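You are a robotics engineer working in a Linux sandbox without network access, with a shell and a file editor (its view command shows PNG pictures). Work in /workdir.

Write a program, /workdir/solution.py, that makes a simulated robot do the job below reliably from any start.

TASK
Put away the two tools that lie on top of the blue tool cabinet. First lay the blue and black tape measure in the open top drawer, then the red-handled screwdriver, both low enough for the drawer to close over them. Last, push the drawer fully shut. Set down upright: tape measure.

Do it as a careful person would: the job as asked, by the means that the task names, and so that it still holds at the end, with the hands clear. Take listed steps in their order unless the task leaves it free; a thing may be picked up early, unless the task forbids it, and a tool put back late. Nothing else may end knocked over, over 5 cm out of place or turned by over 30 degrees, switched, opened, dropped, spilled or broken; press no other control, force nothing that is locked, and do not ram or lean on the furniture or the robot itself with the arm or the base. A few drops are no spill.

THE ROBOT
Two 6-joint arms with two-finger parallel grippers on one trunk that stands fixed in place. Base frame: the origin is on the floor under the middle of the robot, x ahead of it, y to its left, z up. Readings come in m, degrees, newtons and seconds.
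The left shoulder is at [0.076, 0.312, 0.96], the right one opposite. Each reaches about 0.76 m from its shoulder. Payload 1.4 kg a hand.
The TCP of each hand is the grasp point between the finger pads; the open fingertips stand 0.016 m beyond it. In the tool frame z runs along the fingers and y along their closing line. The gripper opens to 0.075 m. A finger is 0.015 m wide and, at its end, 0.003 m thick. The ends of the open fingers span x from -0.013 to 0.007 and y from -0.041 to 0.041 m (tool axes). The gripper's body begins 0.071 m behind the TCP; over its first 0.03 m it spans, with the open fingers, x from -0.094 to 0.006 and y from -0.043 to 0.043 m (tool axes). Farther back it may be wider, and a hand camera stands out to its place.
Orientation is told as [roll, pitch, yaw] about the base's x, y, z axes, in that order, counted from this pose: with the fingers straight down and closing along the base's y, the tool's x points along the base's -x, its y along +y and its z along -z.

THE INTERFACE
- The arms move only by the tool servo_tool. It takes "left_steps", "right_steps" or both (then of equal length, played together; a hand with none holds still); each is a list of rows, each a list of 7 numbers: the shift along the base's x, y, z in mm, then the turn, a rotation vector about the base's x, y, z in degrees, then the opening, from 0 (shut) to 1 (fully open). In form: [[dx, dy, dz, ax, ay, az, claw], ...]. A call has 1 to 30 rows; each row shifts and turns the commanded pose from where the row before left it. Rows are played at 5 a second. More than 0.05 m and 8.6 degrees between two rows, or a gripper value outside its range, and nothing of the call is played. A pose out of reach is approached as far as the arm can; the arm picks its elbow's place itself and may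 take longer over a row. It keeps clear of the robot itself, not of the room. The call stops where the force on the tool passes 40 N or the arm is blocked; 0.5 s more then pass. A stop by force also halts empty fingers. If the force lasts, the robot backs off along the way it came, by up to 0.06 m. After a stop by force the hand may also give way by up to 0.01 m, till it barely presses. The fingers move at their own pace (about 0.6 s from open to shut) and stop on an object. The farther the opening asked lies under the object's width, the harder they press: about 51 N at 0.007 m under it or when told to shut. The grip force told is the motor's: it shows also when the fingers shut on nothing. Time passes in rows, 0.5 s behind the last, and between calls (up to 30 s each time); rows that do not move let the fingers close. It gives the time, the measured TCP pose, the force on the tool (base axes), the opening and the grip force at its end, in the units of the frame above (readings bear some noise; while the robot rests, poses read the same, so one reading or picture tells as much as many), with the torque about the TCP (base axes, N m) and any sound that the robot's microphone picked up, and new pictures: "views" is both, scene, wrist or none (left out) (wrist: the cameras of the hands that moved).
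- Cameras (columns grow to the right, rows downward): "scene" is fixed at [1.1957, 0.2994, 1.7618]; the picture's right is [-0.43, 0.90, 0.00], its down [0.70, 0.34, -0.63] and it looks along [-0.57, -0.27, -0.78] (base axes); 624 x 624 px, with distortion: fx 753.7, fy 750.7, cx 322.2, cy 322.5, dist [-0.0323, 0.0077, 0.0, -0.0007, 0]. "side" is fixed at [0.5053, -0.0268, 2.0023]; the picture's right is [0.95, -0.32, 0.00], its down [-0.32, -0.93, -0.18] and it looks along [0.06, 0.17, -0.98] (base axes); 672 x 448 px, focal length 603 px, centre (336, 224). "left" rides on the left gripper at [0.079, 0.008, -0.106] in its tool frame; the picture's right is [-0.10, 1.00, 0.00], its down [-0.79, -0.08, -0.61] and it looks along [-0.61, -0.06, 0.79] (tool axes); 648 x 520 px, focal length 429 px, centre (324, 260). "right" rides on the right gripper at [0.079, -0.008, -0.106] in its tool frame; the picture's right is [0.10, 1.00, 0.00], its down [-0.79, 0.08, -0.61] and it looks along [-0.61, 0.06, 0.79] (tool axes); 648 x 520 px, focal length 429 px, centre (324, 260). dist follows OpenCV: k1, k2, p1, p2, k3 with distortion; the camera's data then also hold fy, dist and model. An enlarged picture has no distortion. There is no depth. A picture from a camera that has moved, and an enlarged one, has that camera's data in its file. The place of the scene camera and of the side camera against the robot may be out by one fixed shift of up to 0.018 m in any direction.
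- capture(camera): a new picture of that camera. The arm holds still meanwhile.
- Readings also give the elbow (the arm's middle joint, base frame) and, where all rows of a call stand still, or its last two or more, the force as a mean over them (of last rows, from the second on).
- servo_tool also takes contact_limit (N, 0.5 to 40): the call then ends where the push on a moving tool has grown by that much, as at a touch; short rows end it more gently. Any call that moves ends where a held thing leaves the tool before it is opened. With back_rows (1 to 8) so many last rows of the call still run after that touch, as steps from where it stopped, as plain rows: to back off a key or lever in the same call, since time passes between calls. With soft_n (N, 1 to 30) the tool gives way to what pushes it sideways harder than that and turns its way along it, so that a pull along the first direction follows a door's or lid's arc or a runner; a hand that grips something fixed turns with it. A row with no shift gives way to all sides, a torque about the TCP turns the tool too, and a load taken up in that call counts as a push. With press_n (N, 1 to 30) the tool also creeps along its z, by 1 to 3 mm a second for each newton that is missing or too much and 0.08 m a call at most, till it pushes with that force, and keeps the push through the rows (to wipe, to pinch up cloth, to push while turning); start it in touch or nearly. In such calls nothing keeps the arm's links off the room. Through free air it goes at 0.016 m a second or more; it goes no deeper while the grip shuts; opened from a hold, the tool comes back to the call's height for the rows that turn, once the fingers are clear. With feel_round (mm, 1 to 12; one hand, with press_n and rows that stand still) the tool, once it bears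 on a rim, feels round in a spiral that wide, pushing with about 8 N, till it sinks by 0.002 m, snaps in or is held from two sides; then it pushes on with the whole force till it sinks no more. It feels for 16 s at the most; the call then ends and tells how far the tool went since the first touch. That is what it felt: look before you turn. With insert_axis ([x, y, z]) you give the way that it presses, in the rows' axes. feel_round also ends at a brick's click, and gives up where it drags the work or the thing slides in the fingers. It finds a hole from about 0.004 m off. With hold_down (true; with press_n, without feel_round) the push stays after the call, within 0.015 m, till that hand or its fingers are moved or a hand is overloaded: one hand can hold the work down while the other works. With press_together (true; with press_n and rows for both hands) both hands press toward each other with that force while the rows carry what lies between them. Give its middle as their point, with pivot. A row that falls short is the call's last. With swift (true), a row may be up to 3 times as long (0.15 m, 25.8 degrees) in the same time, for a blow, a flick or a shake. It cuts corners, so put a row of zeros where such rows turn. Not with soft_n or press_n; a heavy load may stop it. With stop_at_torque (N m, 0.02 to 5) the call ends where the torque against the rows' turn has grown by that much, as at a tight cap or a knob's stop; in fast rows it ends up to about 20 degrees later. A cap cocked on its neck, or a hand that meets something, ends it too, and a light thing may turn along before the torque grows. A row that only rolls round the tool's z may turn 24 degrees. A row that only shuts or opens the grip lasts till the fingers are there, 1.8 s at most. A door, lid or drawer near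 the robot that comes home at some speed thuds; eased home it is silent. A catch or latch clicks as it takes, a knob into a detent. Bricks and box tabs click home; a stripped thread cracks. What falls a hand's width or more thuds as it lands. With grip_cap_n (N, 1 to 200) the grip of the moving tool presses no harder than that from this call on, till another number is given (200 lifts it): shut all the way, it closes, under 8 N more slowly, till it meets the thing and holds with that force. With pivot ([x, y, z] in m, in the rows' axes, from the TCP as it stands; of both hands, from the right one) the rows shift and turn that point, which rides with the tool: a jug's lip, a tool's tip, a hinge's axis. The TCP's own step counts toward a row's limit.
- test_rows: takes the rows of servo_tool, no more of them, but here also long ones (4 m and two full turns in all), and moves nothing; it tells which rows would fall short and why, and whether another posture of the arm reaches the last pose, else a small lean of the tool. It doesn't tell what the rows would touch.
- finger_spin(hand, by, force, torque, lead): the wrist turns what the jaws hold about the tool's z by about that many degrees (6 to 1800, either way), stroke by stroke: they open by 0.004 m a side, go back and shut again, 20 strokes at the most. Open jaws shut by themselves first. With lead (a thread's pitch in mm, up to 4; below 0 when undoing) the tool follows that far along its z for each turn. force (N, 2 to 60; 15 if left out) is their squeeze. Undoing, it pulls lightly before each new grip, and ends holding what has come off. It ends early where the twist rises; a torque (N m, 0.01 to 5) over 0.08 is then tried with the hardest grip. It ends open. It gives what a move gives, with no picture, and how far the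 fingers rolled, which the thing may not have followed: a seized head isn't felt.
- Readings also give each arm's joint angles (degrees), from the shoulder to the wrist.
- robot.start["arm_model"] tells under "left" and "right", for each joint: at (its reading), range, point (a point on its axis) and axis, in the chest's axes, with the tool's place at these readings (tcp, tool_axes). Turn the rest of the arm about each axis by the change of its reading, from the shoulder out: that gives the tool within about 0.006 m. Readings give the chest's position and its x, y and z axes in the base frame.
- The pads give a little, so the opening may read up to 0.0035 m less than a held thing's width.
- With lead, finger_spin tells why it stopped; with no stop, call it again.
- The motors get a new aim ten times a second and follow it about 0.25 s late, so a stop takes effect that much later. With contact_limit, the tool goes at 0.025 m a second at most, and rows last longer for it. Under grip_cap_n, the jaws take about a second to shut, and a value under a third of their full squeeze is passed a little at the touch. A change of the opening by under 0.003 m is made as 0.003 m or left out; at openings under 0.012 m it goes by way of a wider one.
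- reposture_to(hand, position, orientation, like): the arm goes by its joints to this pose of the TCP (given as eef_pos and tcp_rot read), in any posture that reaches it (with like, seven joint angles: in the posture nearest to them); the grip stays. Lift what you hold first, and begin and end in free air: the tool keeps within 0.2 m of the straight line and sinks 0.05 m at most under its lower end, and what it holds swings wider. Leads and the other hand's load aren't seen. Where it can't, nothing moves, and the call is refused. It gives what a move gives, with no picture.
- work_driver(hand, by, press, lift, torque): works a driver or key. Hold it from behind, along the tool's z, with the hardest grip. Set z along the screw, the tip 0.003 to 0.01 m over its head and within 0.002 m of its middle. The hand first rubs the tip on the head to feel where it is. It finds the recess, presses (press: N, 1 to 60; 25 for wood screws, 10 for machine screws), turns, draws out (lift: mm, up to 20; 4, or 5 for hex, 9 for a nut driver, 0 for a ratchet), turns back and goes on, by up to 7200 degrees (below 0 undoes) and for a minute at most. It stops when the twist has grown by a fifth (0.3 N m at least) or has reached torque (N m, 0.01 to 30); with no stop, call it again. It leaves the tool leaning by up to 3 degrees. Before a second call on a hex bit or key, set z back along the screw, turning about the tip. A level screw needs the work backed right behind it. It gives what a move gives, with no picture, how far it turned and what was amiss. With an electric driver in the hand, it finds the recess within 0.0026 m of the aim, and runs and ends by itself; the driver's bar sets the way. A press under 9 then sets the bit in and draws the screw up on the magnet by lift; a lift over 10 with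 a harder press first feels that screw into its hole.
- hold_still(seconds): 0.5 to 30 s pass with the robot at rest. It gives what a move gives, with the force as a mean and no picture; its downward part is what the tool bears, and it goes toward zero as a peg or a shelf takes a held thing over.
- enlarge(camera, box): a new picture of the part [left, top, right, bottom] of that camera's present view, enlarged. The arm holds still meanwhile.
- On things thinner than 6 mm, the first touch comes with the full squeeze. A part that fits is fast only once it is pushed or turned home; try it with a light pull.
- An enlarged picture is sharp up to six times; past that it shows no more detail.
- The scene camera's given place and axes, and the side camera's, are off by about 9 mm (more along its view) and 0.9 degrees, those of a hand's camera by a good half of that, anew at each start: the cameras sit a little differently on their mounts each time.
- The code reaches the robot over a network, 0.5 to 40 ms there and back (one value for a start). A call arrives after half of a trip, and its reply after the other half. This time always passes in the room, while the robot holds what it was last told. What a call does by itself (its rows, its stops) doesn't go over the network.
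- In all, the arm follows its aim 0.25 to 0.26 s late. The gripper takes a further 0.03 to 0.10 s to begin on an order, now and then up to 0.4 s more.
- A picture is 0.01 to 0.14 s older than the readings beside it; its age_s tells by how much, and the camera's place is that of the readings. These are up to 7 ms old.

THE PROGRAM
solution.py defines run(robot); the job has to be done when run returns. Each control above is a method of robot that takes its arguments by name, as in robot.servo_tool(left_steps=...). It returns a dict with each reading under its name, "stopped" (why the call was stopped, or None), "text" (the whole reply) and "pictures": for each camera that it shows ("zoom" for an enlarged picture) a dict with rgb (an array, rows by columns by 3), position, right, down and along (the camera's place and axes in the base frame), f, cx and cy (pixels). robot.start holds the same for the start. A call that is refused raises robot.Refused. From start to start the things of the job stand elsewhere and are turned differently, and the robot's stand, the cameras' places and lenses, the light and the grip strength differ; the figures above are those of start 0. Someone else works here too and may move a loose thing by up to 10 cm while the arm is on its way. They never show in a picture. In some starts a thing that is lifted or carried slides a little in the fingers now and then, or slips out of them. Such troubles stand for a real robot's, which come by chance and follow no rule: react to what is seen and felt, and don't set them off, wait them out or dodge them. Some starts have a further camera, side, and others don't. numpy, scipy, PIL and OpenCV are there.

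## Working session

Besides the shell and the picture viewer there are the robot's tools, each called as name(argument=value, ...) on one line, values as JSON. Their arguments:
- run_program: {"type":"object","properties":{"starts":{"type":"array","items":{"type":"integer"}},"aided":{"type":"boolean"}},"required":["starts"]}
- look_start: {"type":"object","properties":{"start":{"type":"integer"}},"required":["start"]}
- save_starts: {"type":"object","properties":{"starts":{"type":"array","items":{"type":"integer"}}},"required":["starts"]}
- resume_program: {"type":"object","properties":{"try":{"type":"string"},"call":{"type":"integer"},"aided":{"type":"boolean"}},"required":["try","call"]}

Start 0 reads:
clock: 0.0
left_eef_pos: [0.2365, 0.4629, 1.0345]
left_tcp_rot: [0.5, 0.1, 0.3]
left_force: [-0.2, -0.5, 0.2]
left_moment: [-0.01, -0.01, 0.04]
left_finger_gap: 0.075
left_finger_force: 0.0
left_joint angles: [-36.2, 1.4, 0.0, 90.8, 87.7, 90.5, -35.9]
left_elbow: [0.0809, 0.3159, 1.224]
right_eef_pos: [0.394, -0.2992, 0.8847]
right_tcp_rot: [0.5, 0.7, 0.2]
right_force: [-0.3, 0.2, -0.1]
right_moment: [0.01, 0.0, 0.0]
right_finger_gap: 0.075
right_finger_force: 0.0
right_joint angles: [-0.1, 26.8, 0.0, 93.4, 60.6, 89.5, -0.3]
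right_elbow: [0.1991, -0.3002, 1.196]
chest position: [-0.0, 0.0, 0.9599]
chest axes: [[1.0, 0.0, 0.0], [0.0, 1.0, 0.0], [0.0, 0.0, 1.0]]
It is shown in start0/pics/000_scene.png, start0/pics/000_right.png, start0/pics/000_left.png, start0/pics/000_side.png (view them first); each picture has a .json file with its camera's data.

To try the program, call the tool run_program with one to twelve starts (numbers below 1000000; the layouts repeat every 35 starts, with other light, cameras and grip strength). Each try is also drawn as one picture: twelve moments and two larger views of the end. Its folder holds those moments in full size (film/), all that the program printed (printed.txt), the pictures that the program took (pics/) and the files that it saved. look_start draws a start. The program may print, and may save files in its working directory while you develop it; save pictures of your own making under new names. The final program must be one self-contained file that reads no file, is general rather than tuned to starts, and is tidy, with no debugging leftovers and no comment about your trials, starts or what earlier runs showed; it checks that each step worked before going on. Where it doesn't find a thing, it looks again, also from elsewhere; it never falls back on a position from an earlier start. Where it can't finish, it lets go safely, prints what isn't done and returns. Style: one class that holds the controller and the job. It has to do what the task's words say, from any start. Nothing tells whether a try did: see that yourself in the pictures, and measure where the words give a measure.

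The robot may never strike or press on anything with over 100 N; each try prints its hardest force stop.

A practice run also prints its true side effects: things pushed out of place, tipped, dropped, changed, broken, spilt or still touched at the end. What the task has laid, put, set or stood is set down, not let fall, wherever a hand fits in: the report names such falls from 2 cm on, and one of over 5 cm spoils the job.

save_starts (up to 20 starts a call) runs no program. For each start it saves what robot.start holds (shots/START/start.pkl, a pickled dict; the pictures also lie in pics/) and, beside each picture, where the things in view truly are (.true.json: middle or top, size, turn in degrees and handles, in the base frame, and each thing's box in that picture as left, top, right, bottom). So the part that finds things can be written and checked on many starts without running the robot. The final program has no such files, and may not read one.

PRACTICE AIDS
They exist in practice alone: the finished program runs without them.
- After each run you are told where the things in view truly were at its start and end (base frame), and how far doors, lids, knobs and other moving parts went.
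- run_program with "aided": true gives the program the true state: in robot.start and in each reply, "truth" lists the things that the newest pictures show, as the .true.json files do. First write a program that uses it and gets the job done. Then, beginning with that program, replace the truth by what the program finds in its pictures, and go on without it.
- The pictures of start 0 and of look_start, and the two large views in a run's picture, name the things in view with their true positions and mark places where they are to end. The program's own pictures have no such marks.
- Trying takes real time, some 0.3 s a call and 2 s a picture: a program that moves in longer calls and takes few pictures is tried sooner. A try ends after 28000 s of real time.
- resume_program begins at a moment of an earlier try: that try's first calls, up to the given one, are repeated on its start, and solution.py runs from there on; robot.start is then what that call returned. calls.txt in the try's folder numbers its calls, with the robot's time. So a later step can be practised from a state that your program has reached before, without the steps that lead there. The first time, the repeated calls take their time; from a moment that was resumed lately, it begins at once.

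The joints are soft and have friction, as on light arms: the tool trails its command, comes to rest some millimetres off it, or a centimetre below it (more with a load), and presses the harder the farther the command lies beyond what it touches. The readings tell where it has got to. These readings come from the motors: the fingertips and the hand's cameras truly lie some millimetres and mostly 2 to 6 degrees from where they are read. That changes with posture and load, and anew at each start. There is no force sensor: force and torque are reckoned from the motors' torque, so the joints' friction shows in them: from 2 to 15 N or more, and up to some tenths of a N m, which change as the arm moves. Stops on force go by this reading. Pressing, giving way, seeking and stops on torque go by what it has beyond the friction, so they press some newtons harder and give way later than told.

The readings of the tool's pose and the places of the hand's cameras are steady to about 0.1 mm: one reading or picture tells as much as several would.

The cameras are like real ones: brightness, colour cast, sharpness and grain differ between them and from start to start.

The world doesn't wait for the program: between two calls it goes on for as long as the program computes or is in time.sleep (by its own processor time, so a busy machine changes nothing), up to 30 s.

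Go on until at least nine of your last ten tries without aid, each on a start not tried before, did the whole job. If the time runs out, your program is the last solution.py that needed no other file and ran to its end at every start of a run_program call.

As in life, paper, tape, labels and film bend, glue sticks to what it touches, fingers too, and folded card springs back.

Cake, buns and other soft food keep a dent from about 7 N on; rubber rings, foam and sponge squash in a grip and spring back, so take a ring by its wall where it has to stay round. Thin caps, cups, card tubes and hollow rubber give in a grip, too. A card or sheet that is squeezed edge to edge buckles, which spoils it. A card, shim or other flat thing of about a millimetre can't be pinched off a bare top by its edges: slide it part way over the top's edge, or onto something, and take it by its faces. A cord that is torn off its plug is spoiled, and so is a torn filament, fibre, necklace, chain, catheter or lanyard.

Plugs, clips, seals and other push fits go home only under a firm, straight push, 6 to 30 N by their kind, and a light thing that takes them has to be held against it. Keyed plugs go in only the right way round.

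```bash
cd /workdir; ls -laR . | head -50; for f in start0/pics/*.json; do echo $f; cat $f; echo; done; nproc; python3 --version; pip list 2>/dev/null
```

```text
.:
total 16
drwxr-xr-x  4 agent agent 4096 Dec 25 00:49 .
drwxr-xr-x 22 root  root  4096 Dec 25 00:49 ..
drwxr-xr-x  2 agent agent 4096 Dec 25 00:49 pics
drwxr-xr-x  3 agent agent 4096 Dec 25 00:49 start0

./pics:
total 8
drwxr-xr-x 2 agent agent 4096 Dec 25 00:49 .
drwxr-xr-x 4 agent agent 4096 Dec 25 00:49 ..

./start0:
total 12
drwxr-xr-x 3 agent agent 4096 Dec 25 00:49 .
drwxr-xr-x 4 agent agent 4096 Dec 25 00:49 ..
drwxr-xr-x 2 agent agent 4096 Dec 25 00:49 pics

./start0/pics:
total 1600
drwxr-xr-x 2 agent agent   4096 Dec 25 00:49 .
drwxr-xr-x 3 agent agent   4096 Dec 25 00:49 ..
-rw-r--r-- 1 agent agent    196 Jan  1  1970 000_left.json
-rw-r--r-- 1 agent agent 342750 Jan  1  1970 000_left.png
-rw-r--r-- 1 agent agent    198 Jan  1  1970 000_right.json
-rw-r--r-- 1 agent agent 333761 Jan  1  1970 000_right.png
-rw-r--r-- 1 agent agent    274 Jan  1  1970 000_scene.json
-rw-r--r-- 1 agent agent 553259 Jan  1  1970 000_scene.png
-rw-r--r-- 1 agent agent    197 Jan  1  1970 000_side.json
-rw-r--r-- 1 agent agent 373899 Jan  1  1970 000_side.png
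start0/pics/000_left.json
{"position": [0.1559, 0.4688, 1.1414], "right": [0.093, 0.9956, 0.0086], "down": [0.7882, -0.0789, 0.6102], "along": [0.6082, -0.05, -0.7921], "f": 428.9, "cx": 324.0, "cy": 260.0, "age_s": 0.049}
start0/pics/000_right.json
{"position": [0.3164, -0.3082, 0.9926], "right": [-0.1009, 0.9948, 0.0088], "down": [0.7943, 0.0751, 0.6029], "along": [0.5992, 0.0678, -0.7978], "f": 428.9, "cx": 324.0, "cy": 260.0, "age_s": 0.03}
start0/pics/000_scene.json
{"position": [1.1957, 0.2994, 1.7618], "right": [-0.4304, 0.9026, 0.0], "down": [0.7026, 0.3351, -0.6277], "along": [-0.5666, -0.2702, -0.7784], "f": 753.7, "cx": 322.2, "cy": 322.5, "fy": 750.7, "dist": [-0.0323, 0.0077, 0.0, -0.0007, 0], "model": "radial", "age_s": 0.063}
start0/pics/000_side.json
{"position": [0.5053, -0.0268, 2.0023], "right": [0.9468, -0.322, 0.0], "down": [-0.3166, -0.9309, -0.182], "along": [0.0586, 0.1723, -0.9833], "f": 602.6, "cx": 336.0, "cy": 224.0, "age_s": 0.091}
2
Python 3.13.15
```

View /workdir/start0/pics/000_scene.png

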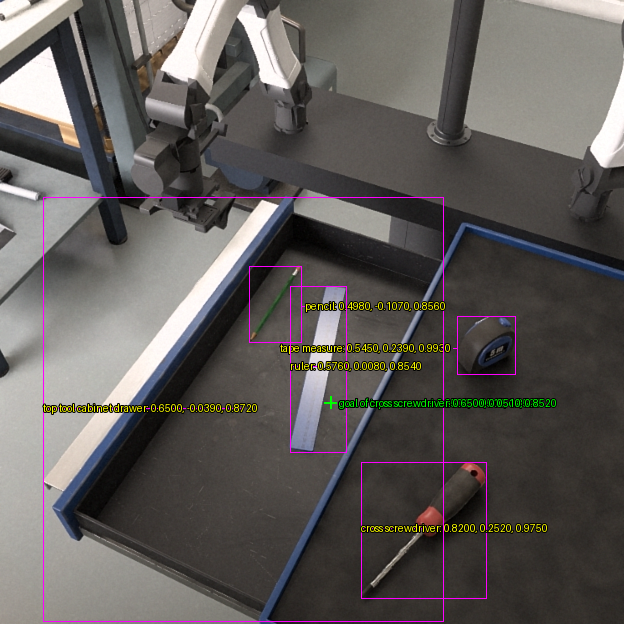

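View /workdir/start0/pics/000_right.png

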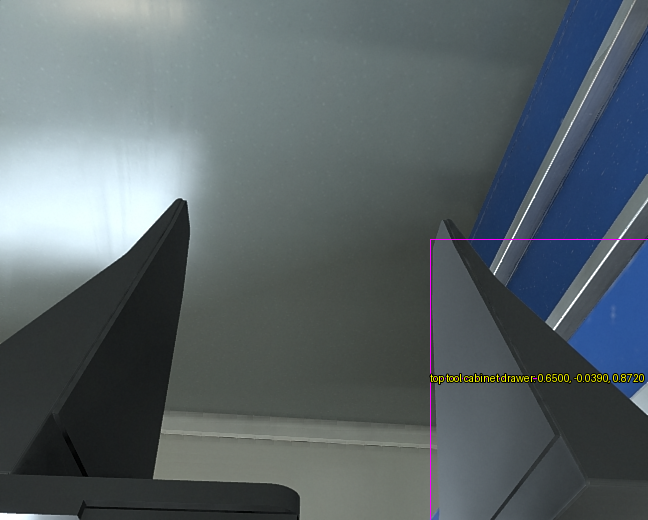

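View /workdir/start0/pics/000_left.png

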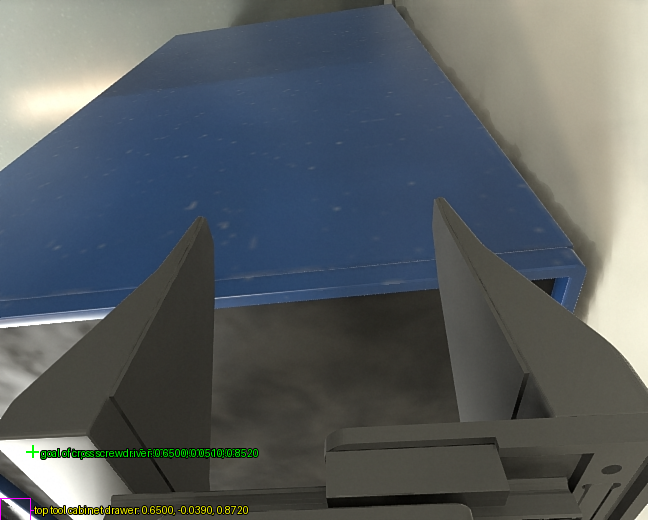

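View /workdir/start0/pics/000_side.png

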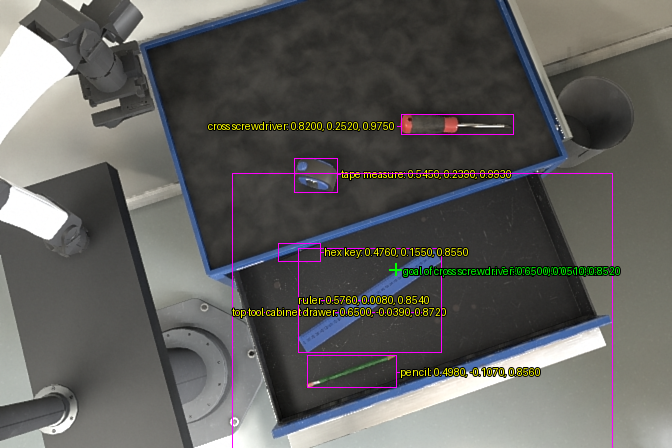

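save_starts(starts=[0,1,2,3,4,5,6,7,8,9,10,11,12,13,14,15,16,17,18,19])

```text
shots/0: start.pkl, pics/000_scene.true.json, pics/000_right.true.json, pics/000_left.true.json, pics/000_side.true.json
shots/1: start.pkl, pics/000_scene.true.json, pics/000_right.true.json, pics/000_left.true.json, pics/000_side.true.json
shots/2: start.pkl, pics/000_scene.true.json, pics/000_right.true.json, pics/000_left.true.json, pics/000_side.true.json
shots/3: start.pkl, pics/000_scene.true.json, pics/000_right.true.json, pics/000_left.true.json, pics/000_side.true.json
shots/4: start.pkl, pics/000_scene.true.json, pics/000_right.true.json, pics/000_left.true.json, pics/000_side.true.json
shots/5: start.pkl, pics/000_scene.true.json, pics/000_right.true.json, pics/000_left.true.json, pics/000_side.true.json
shots/6: start.pkl, pics/000_scene.true.json, pics/000_right.true.json, pics/000_left.true.json, pics/000_side.true.json
shots/7: start.pkl, pics/000_scene.true.json, pics/000_right.true.json, pics/000_left.true.json, pics/000_side.true.json
shots/8: start.pkl, pics/000_scene.true.json, pics/000_right.true.json, pics/000_left.true.json, pics/000_side.true.json
shots/9: start.pkl, pics/000_scene.true.json, pics/000_right.true.json, pics/000_left.true.json, pics/000_side.true.json
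shots/10: start.pkl, pics/000_scene.true.json, pics/000_right.true.json, pics/000_left.true.json, pics/000_side.true.json
shots/11: start.pkl, pics/000_scene.true.json, pics/000_right.true.json, pics/000_left.true.json, pics/000_side.true.json
shots/12: start.pkl, pics/000_scene.true.json, pics/000_right.true.json, pics/000_left.true.json, pics/000_side.true.json
shots/13: start.pkl, pics/000_scene.true.json, pics/000_right.true.json, pics/000_left.true.json, pics/000_side.true.json
shots/14: start.pkl, pics/000_scene.true.json, pics/000_right.true.json, pics/000_left.true.json, pics/000_side.true.json
shots/15: start.pkl, pics/000_scene.true.json, pics/000_right.true.json, pics/000_left.true.json, pics/000_side.true.json
shots/16: start.pkl, pics/000_scene.true.json, pics/000_right.true.json, pics/000_left.true.json, pics/000_side.true.json
shots/17: start.pkl, pics/000_scene.true.json, pics/000_right.true.json, pics/000_left.true.json, pics/000_side.true.json
shots/18: start.pkl, pics/000_scene.true.json, pics/000_right.true.json, pics/000_left.true.json, pics/000_side.true.json
shots/19: start.pkl, pics/000_scene.true.json, pics/000_right.true.json, pics/000_left.true.json, pics/000_side.true.json
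```

```bash
cd /workdir; ls shots/0 shots/0/pics shots/1/pics; for f in shots/0/pics/*.true.json; do echo $f; cat $f; echo; done; python3 -c "
import pickle
s=pickle.load(open('shots/0/start.pkl','rb'))
for k,v in s.items():
    if k=='pictures':
        for c,p in v.items(): print(c,{a:(b if a!='rgb' else b.shape) for a,b in p.items()})
    else: print(k,repr(v))
"; python3 -c "
import numpy, scipy, cv2, PIL; print(numpy.__version__, scipy.__version__, cv2.__version__, PIL.__version__)
try:
    import matplotlib; print('mpl')
except Exception as e: print(e)
"; free -g
```

```text
shots/0:
pics
start.pkl

shots/0/pics:
000_left.json
000_left.png
000_left.true.json
000_right.json
000_right.png
000_right.true.json
000_scene.json
000_scene.png
000_scene.true.json
000_side.json
000_side.png
000_side.true.json

shots/1/pics:
000_left.json
000_left.png
000_left.true.json
000_right.json
000_right.png
000_right.true.json
000_scene.json
000_scene.png
000_scene.true.json
000_side.json
000_side.png
000_side.true.json
shots/0/pics/000_left.true.json
{"time_s": 0.0, "things": [{"name": "tape measure", "centre": [0.545, 0.239, 0.993], "size": [0.072, 0.032, 0.067], "yaw": 145.0, "tilt": 1, "foot_top_z": [0.96, 1.027]}, {"name": "top tool cabinet drawer inside", "top": [0.65, 0.051, 0.852], "size": [0.6, 0.402], "yaw": 0.0}, {"name": "cross screwdriver", "centre": [0.82, 0.252, 0.975], "size": [0.204, 0.034, 0.031], "yaw": -18.0, "tilt": 0, "foot_top_z": [0.96, 0.991], "handles": [[0.766, 0.27, 0.975]]}, {"name": "top tool cabinet drawer", "centre": [0.65, -0.039, 0.872], "handles": [[0.65, -0.202, 0.912]], "moves": "slides", "axis": [0.0, -1.0, 0.0], "now": 0.3, "shut_open": [0.0, 0.375], "box": [0, 498, 30, 520]}, {"name": "pencil", "centre": [0.498, -0.107, 0.856], "size": [0.172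, 0.008, 0.008], "yaw": 0.0, "tilt": 0, "foot_top_z": [0.852, 0.86]}, {"name": "ruler", "centre": [0.576, 0.008, 0.854], "size": [0.312, 0.034, 0.003], "yaw": 16.0, "tilt": 0, "foot_top_z": [0.852, 0.855]}, {"name": "hex key", "centre": [0.476, 0.155, 0.855], "size": [0.095, 0.036, 0.005], "yaw": 5.0, "tilt": 0, "foot_top_z": [0.852, 0.857], "handles": [[0.468, 0.139, 0.855]]}]}
shots/0/pics/000_right.true.json
{"time_s": 0.0, "things": [{"name": "tape measure", "centre": [0.545, 0.239, 0.993], "size": [0.072, 0.032, 0.067], "yaw": 145.0, "tilt": 1, "foot_top_z": [0.96, 1.027]}, {"name": "top tool cabinet drawer inside", "top": [0.65, 0.051, 0.852], "size": [0.6, 0.402], "yaw": 0.0}, {"name": "cross screwdriver", "centre": [0.82, 0.252, 0.975], "size": [0.204, 0.034, 0.031], "yaw": -18.0, "tilt": 0, "foot_top_z": [0.96, 0.991], "handles": [[0.766, 0.27, 0.975]]}, {"name": "top tool cabinet drawer", "centre": [0.65, -0.039, 0.872], "handles": [[0.65, -0.202, 0.912]], "moves": "slides", "axis": [0.0, -1.0, 0.0], "now": 0.3, "shut_open": [0.0, 0.375], "box": [430, 239, 648, 520]}, {"name": "pencil", "centre": [0.498, -0.107, 0.856], "size": [0.172, 0.008, 0.008], "yaw": 0.0, "tilt": 0, "foot_top_z": [0.852, 0.86]}, {"name": "ruler", "centre": [0.576, 0.008, 0.854], "size": [0.312, 0.034, 0.003], "yaw": 16.0, "tilt": 0, "foot_top_z": [0.852, 0.855]}, {"name": "hex key", "centre": [0.476, 0.155, 0.855], "size": [0.095, 0.036, 0.005], "yaw": 5.0, "tilt": 0, "foot_top_z": [0.852, 0.857], "handles": [[0.468, 0.139, 0.855]]}]}
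shots/0/pics/000_scene.true.json
{"time_s": 0.0, "things": [{"name": "tape measure", "centre": [0.545, 0.239, 0.993], "size": [0.072, 0.032, 0.067], "yaw": 145.0, "tilt": 1, "foot_top_z": [0.96, 1.027], "box": [457, 316, 515, 374]}, {"name": "top tool cabinet drawer inside", "top": [0.65, 0.051, 0.852], "size": [0.6, 0.402], "yaw": 0.0}, {"name": "cross screwdriver", "centre": [0.82, 0.252, 0.975], "size": [0.204, 0.034, 0.031], "yaw": -18.0, "tilt": 0, "foot_top_z": [0.96, 0.991], "handles": [[0.766, 0.27, 0.975]], "box": [361, 462, 486, 598]}, {"name": "top tool cabinet drawer", "centre": [0.65, -0.039, 0.872], "handles": [[0.65, -0.202, 0.912]], "moves": "slides", "axis": [0.0, -1.0, 0.0], "now": 0.3, "shut_open": [0.0, 0.375], "box": [43, 197, 443, 621]}, {"name": "pencil", "centre": [0.498, -0.107, 0.856], "size": [0.172, 0.008, 0.008], "yaw": 0.0, "tilt": 0, "foot_top_z": [0.852, 0.86], "box": [249, 266, 301, 342]}, {"name": "ruler", "centre": [0.576, 0.008, 0.854], "size": [0.312, 0.034, 0.003], "yaw": 16.0, "tilt": 0, "foot_top_z": [0.852, 0.855], "box": [290, 286, 346, 452]}, {"name": "hex key", "centre": [0.476, 0.155, 0.855], "size": [0.095, 0.036, 0.005], "yaw": 5.0, "tilt": 0, "foot_top_z": [0.852, 0.857], "handles": [[0.468, 0.139, 0.855]]}]}
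shots/0/pics/000_side.true.json
{"time_s": 0.0, "things": [{"name": "tape measure", "centre": [0.545, 0.239, 0.993], "size": [0.072, 0.032, 0.067], "yaw": 145.0, "tilt": 1, "foot_top_z": [0.96, 1.027], "box": [294, 158, 337, 192]}, {"name": "top tool cabinet drawer inside", "top": [0.65, 0.051, 0.852], "size": [0.6, 0.402], "yaw": 0.0}, {"name": "cross screwdriver", "centre": [0.82, 0.252, 0.975], "size": [0.204, 0.034, 0.031], "yaw": -18.0, "tilt": 0, "foot_top_z": [0.96, 0.991], "handles": [[0.766, 0.27, 0.975]], "box": [401, 114, 513, 134]}, {"name": "top tool cabinet drawer", "centre": [0.65, -0.039, 0.872], "handles": [[0.65, -0.202, 0.912]], "moves": "slides", "axis": [0.0, -1.0, 0.0], "now": 0.3, "shut_open": [0.0, 0.375], "box": [232, 173, 612, 448]}, {"name": "pencil", "centre": [0.498, -0.107, 0.856], "size": [0.172, 0.008, 0.008], "yaw": 0.0, "tilt": 0, "foot_top_z": [0.852, 0.86], "box": [307, 355, 396, 387]}, {"name": "ruler", "centre": [0.576, 0.008, 0.854], "size": [0.312, 0.034, 0.003], "yaw": 16.0, "tilt": 0, "foot_top_z": [0.852, 0.855], "box": [298, 248, 441, 352]}, {"name": "hex key", "centre": [0.476, 0.155, 0.855], "size": [0.095, 0.036, 0.005], "yaw": 5.0, "tilt": 0, "foot_top_z": [0.852, 0.857], "handles": [[0.468, 0.139, 0.855]], "box": [278, 243, 320, 261]}]}
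stopped None
text 'clock: 0.0\nleft_eef_pos: [0.2365, 0.4629, 1.0345]\nleft_tcp_rot: [0.5, 0.1, 0.3]\nleft_force: [-0.2, -0.5, 0.2]\nleft_moment: [-0.01, -0.01, 0.04]\nleft_finger_gap: 0.075\nleft_finger_force: 0.0\nleft_joint angles: [-36.2, 1.4, 0.0, 90.8, 87.7, 90.5, -35.9]\nleft_elbow: [0.0809, 0.3159, 1.224]\nright_eef_pos: [0.394, -0.2992, 0.8847]\nright_tcp_rot: [0.5, 0.7, 0.2]\nright_force: [-0.3, 0.2, -0.1]\nright_moment: [0.01, 0.0, 0.0]\nright_finger_gap: 0.075\nright_finger_force: 0.0\nright_joint angles: [-0.1, 26.8, 0.0, 93.4, 60.6, 89.5, -0.3]\nright_elbow: [0.1991, -0.3002, 1.196]\nchest position: [-0.0, 0.0, 0.9599]\nchest axes: [[1.0, 0.0, 0.0], [0.0, 1.0, 0.0], [0.0, 0.0, 1.0]]'
clock 0.0
left_eef_pos [0.2365, 0.4629, 1.0345]
left_tcp_rot [0.5, 0.1, 0.3]
left_force [-0.2, -0.5, 0.2]
left_moment [-0.01, -0.01, 0.04]
left_finger_gap 0.075
left_finger_force 0.0
left_joint angles [-36.2, 1.4, 0.0, 90.8, 87.7, 90.5, -35.9]
left_elbow [0.0809, 0.3159, 1.224]
right_eef_pos [0.394, -0.2992, 0.8847]
right_tcp_rot [0.5, 0.7, 0.2]
right_force [-0.3, 0.2, -0.1]
right_moment [0.01, 0.0, 0.0]
right_finger_gap 0.075
right_finger_force 0.0
right_joint angles [-0.1, 26.8, 0.0, 93.4, 60.6, 89.5, -0.3]
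right_elbow [0.1991, -0.3002, 1.196]
chest position [-0.0, 0.0, 0.9599]
chest axes [[1.0, 0.0, 0.0], [0.0, 1.0, 0.0], [0.0, 0.0, 1.0]]
scene {'position': array([1.1957, 0.2994, 1.7618]), 'right': array([-0.4304,  0.9026,  0.    ]), 'down': array([ 0.7026,  0.3351, -0.6277]), 'along': array([-0.5666, -0.2702, -0.7784]), 'f': 753.7, 'cx': 322.2, 'cy': 322.5, 'fy': 750.7, 'dist': array([-0.0323,  0.0077,  0.    , -0.0007,  0.    ]), 'model': 'radial', 'age_s': 0.063, 'rgb': (624, 624, 3)}
right {'position': array([ 0.3164, -0.3082,  0.9926]), 'right': array([-0.1009,  0.9948,  0.0088]), 'down': array([0.7943, 0.0751, 0.6029]), 'along': array([ 0.5992,  0.0678, -0.7978]), 'f': 428.9, 'cx': 324.0, 'cy': 260.0, 'age_s': 0.03, 'rgb': (520, 648, 3)}
left {'position': array([0.1559, 0.4688, 1.1414]), 'right': array([0.093 , 0.9956, 0.0086]), 'down': array([ 0.7882, -0.0789,  0.6102]), 'along': array([ 0.6082, -0.05  , -0.7921]), 'f': 428.9, 'cx': 324.0, 'cy': 260.0, 'age_s': 0.049, 'rgb': (520, 648, 3)}
side {'position': array([ 0.5053, -0.0268,  2.0023]), 'right': array([ 0.9468, -0.322 ,  0.    ]), 'down': array([-0.3166, -0.9309, -0.182 ]), 'along': array([ 0.0586,  0.1723, -0.9833]), 'f': 602.6, 'cx': 336.0, 'cy': 224.0, 'age_s': 0.091, 'rgb': (448, 672, 3)}
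arm_model {'left': {'at': [-36.18, 1.38, 0.0, 90.77, 87.66, 90.5, -35.92], 'range': [[-148.0, 173.0], [-88.0, 118.0], [0.0, 0.0], [2.0, 175.0], [-88.0, 88.0], [2.0, 178.0], [-118.0, 118.0]], 'point': [[0.06, 0.3, -0.0409], [0.0762, 0.3118, 0.0], [0.0762, 0.3118, 0.0], [0.0813, 0.3155, 0.2639], [0.2807, 0.4614, 0.3147], [0.3128, 0.4849, 0.2408], [0.2808, 0.4619, 0.2054]], 'axis': [[0.0, 0.0, -1.0], [-0.5904, 0.8071, 0.0], [0.0, 0.0, 0.0], [-0.5904, 0.8071, 0.0], [-0.5904, 0.8071, 0.0], [0.8071, 0.5904, 0.0034], [0.0024, -0.0091, 1.0]], 'slides': [False, False, False, False, False, False, False], 'tcp': [0.2365, 0.4629, 0.0745], 'tool_axes': [[-1.0, -0.0046, 0.0024], [-0.0046, 0.9999, 0.0091], [-0.0024, 0.0091, -1.0]]}, 'right': {'at': [-0.08, 26.82, 0.0, 93.37, 60.56, 89.54, -0.29], 'range': [[-148.0, 173.0], [-88.0, 118.0], [0.0, 0.0], [2.0, 175.0], [-88.0, 88.0], [2.0, 178.0], [-118.0, 118.0]], 'point': [[0.06, -0.3, -0.0409], [0.08, -0.3, 0.0], [0.08, -0.3, 0.0], [0.1991, -0.3002, 0.2356], [0.4411, -0.3005, 0.1642], [0.4796, -0.3006, 0.0897], [0.4396, -0.3002, 0.055]], 'axis': [[0.0, 0.0, 1.0], [0.0014, 1.0, 0.0], [0.0, 0.0, 0.0], [0.0014, 1.0, 0.0], [0.0014, 1.0, 0.0], [-0.9999, 0.0014, 0.0131], [-0.0131, 0.008, -0.9999]], 'slides': [False, False, False, False, False, False, False], 'tcp': [0.3939, -0.2993, -0.0755], 'tool_axes': [[-0.9999, -0.0036, 0.0131], [-0.0035, 1.0, 0.0081], [-0.0131, 0.008, -0.9999]]}}
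2.3.5 1.16.1 4.12.0 12.3.0
No module named 'matplotlib'
               total        used        free      shared  buff/cache   available
Mem:               3           0           3           0           0           3
Swap:              0           0           0
```

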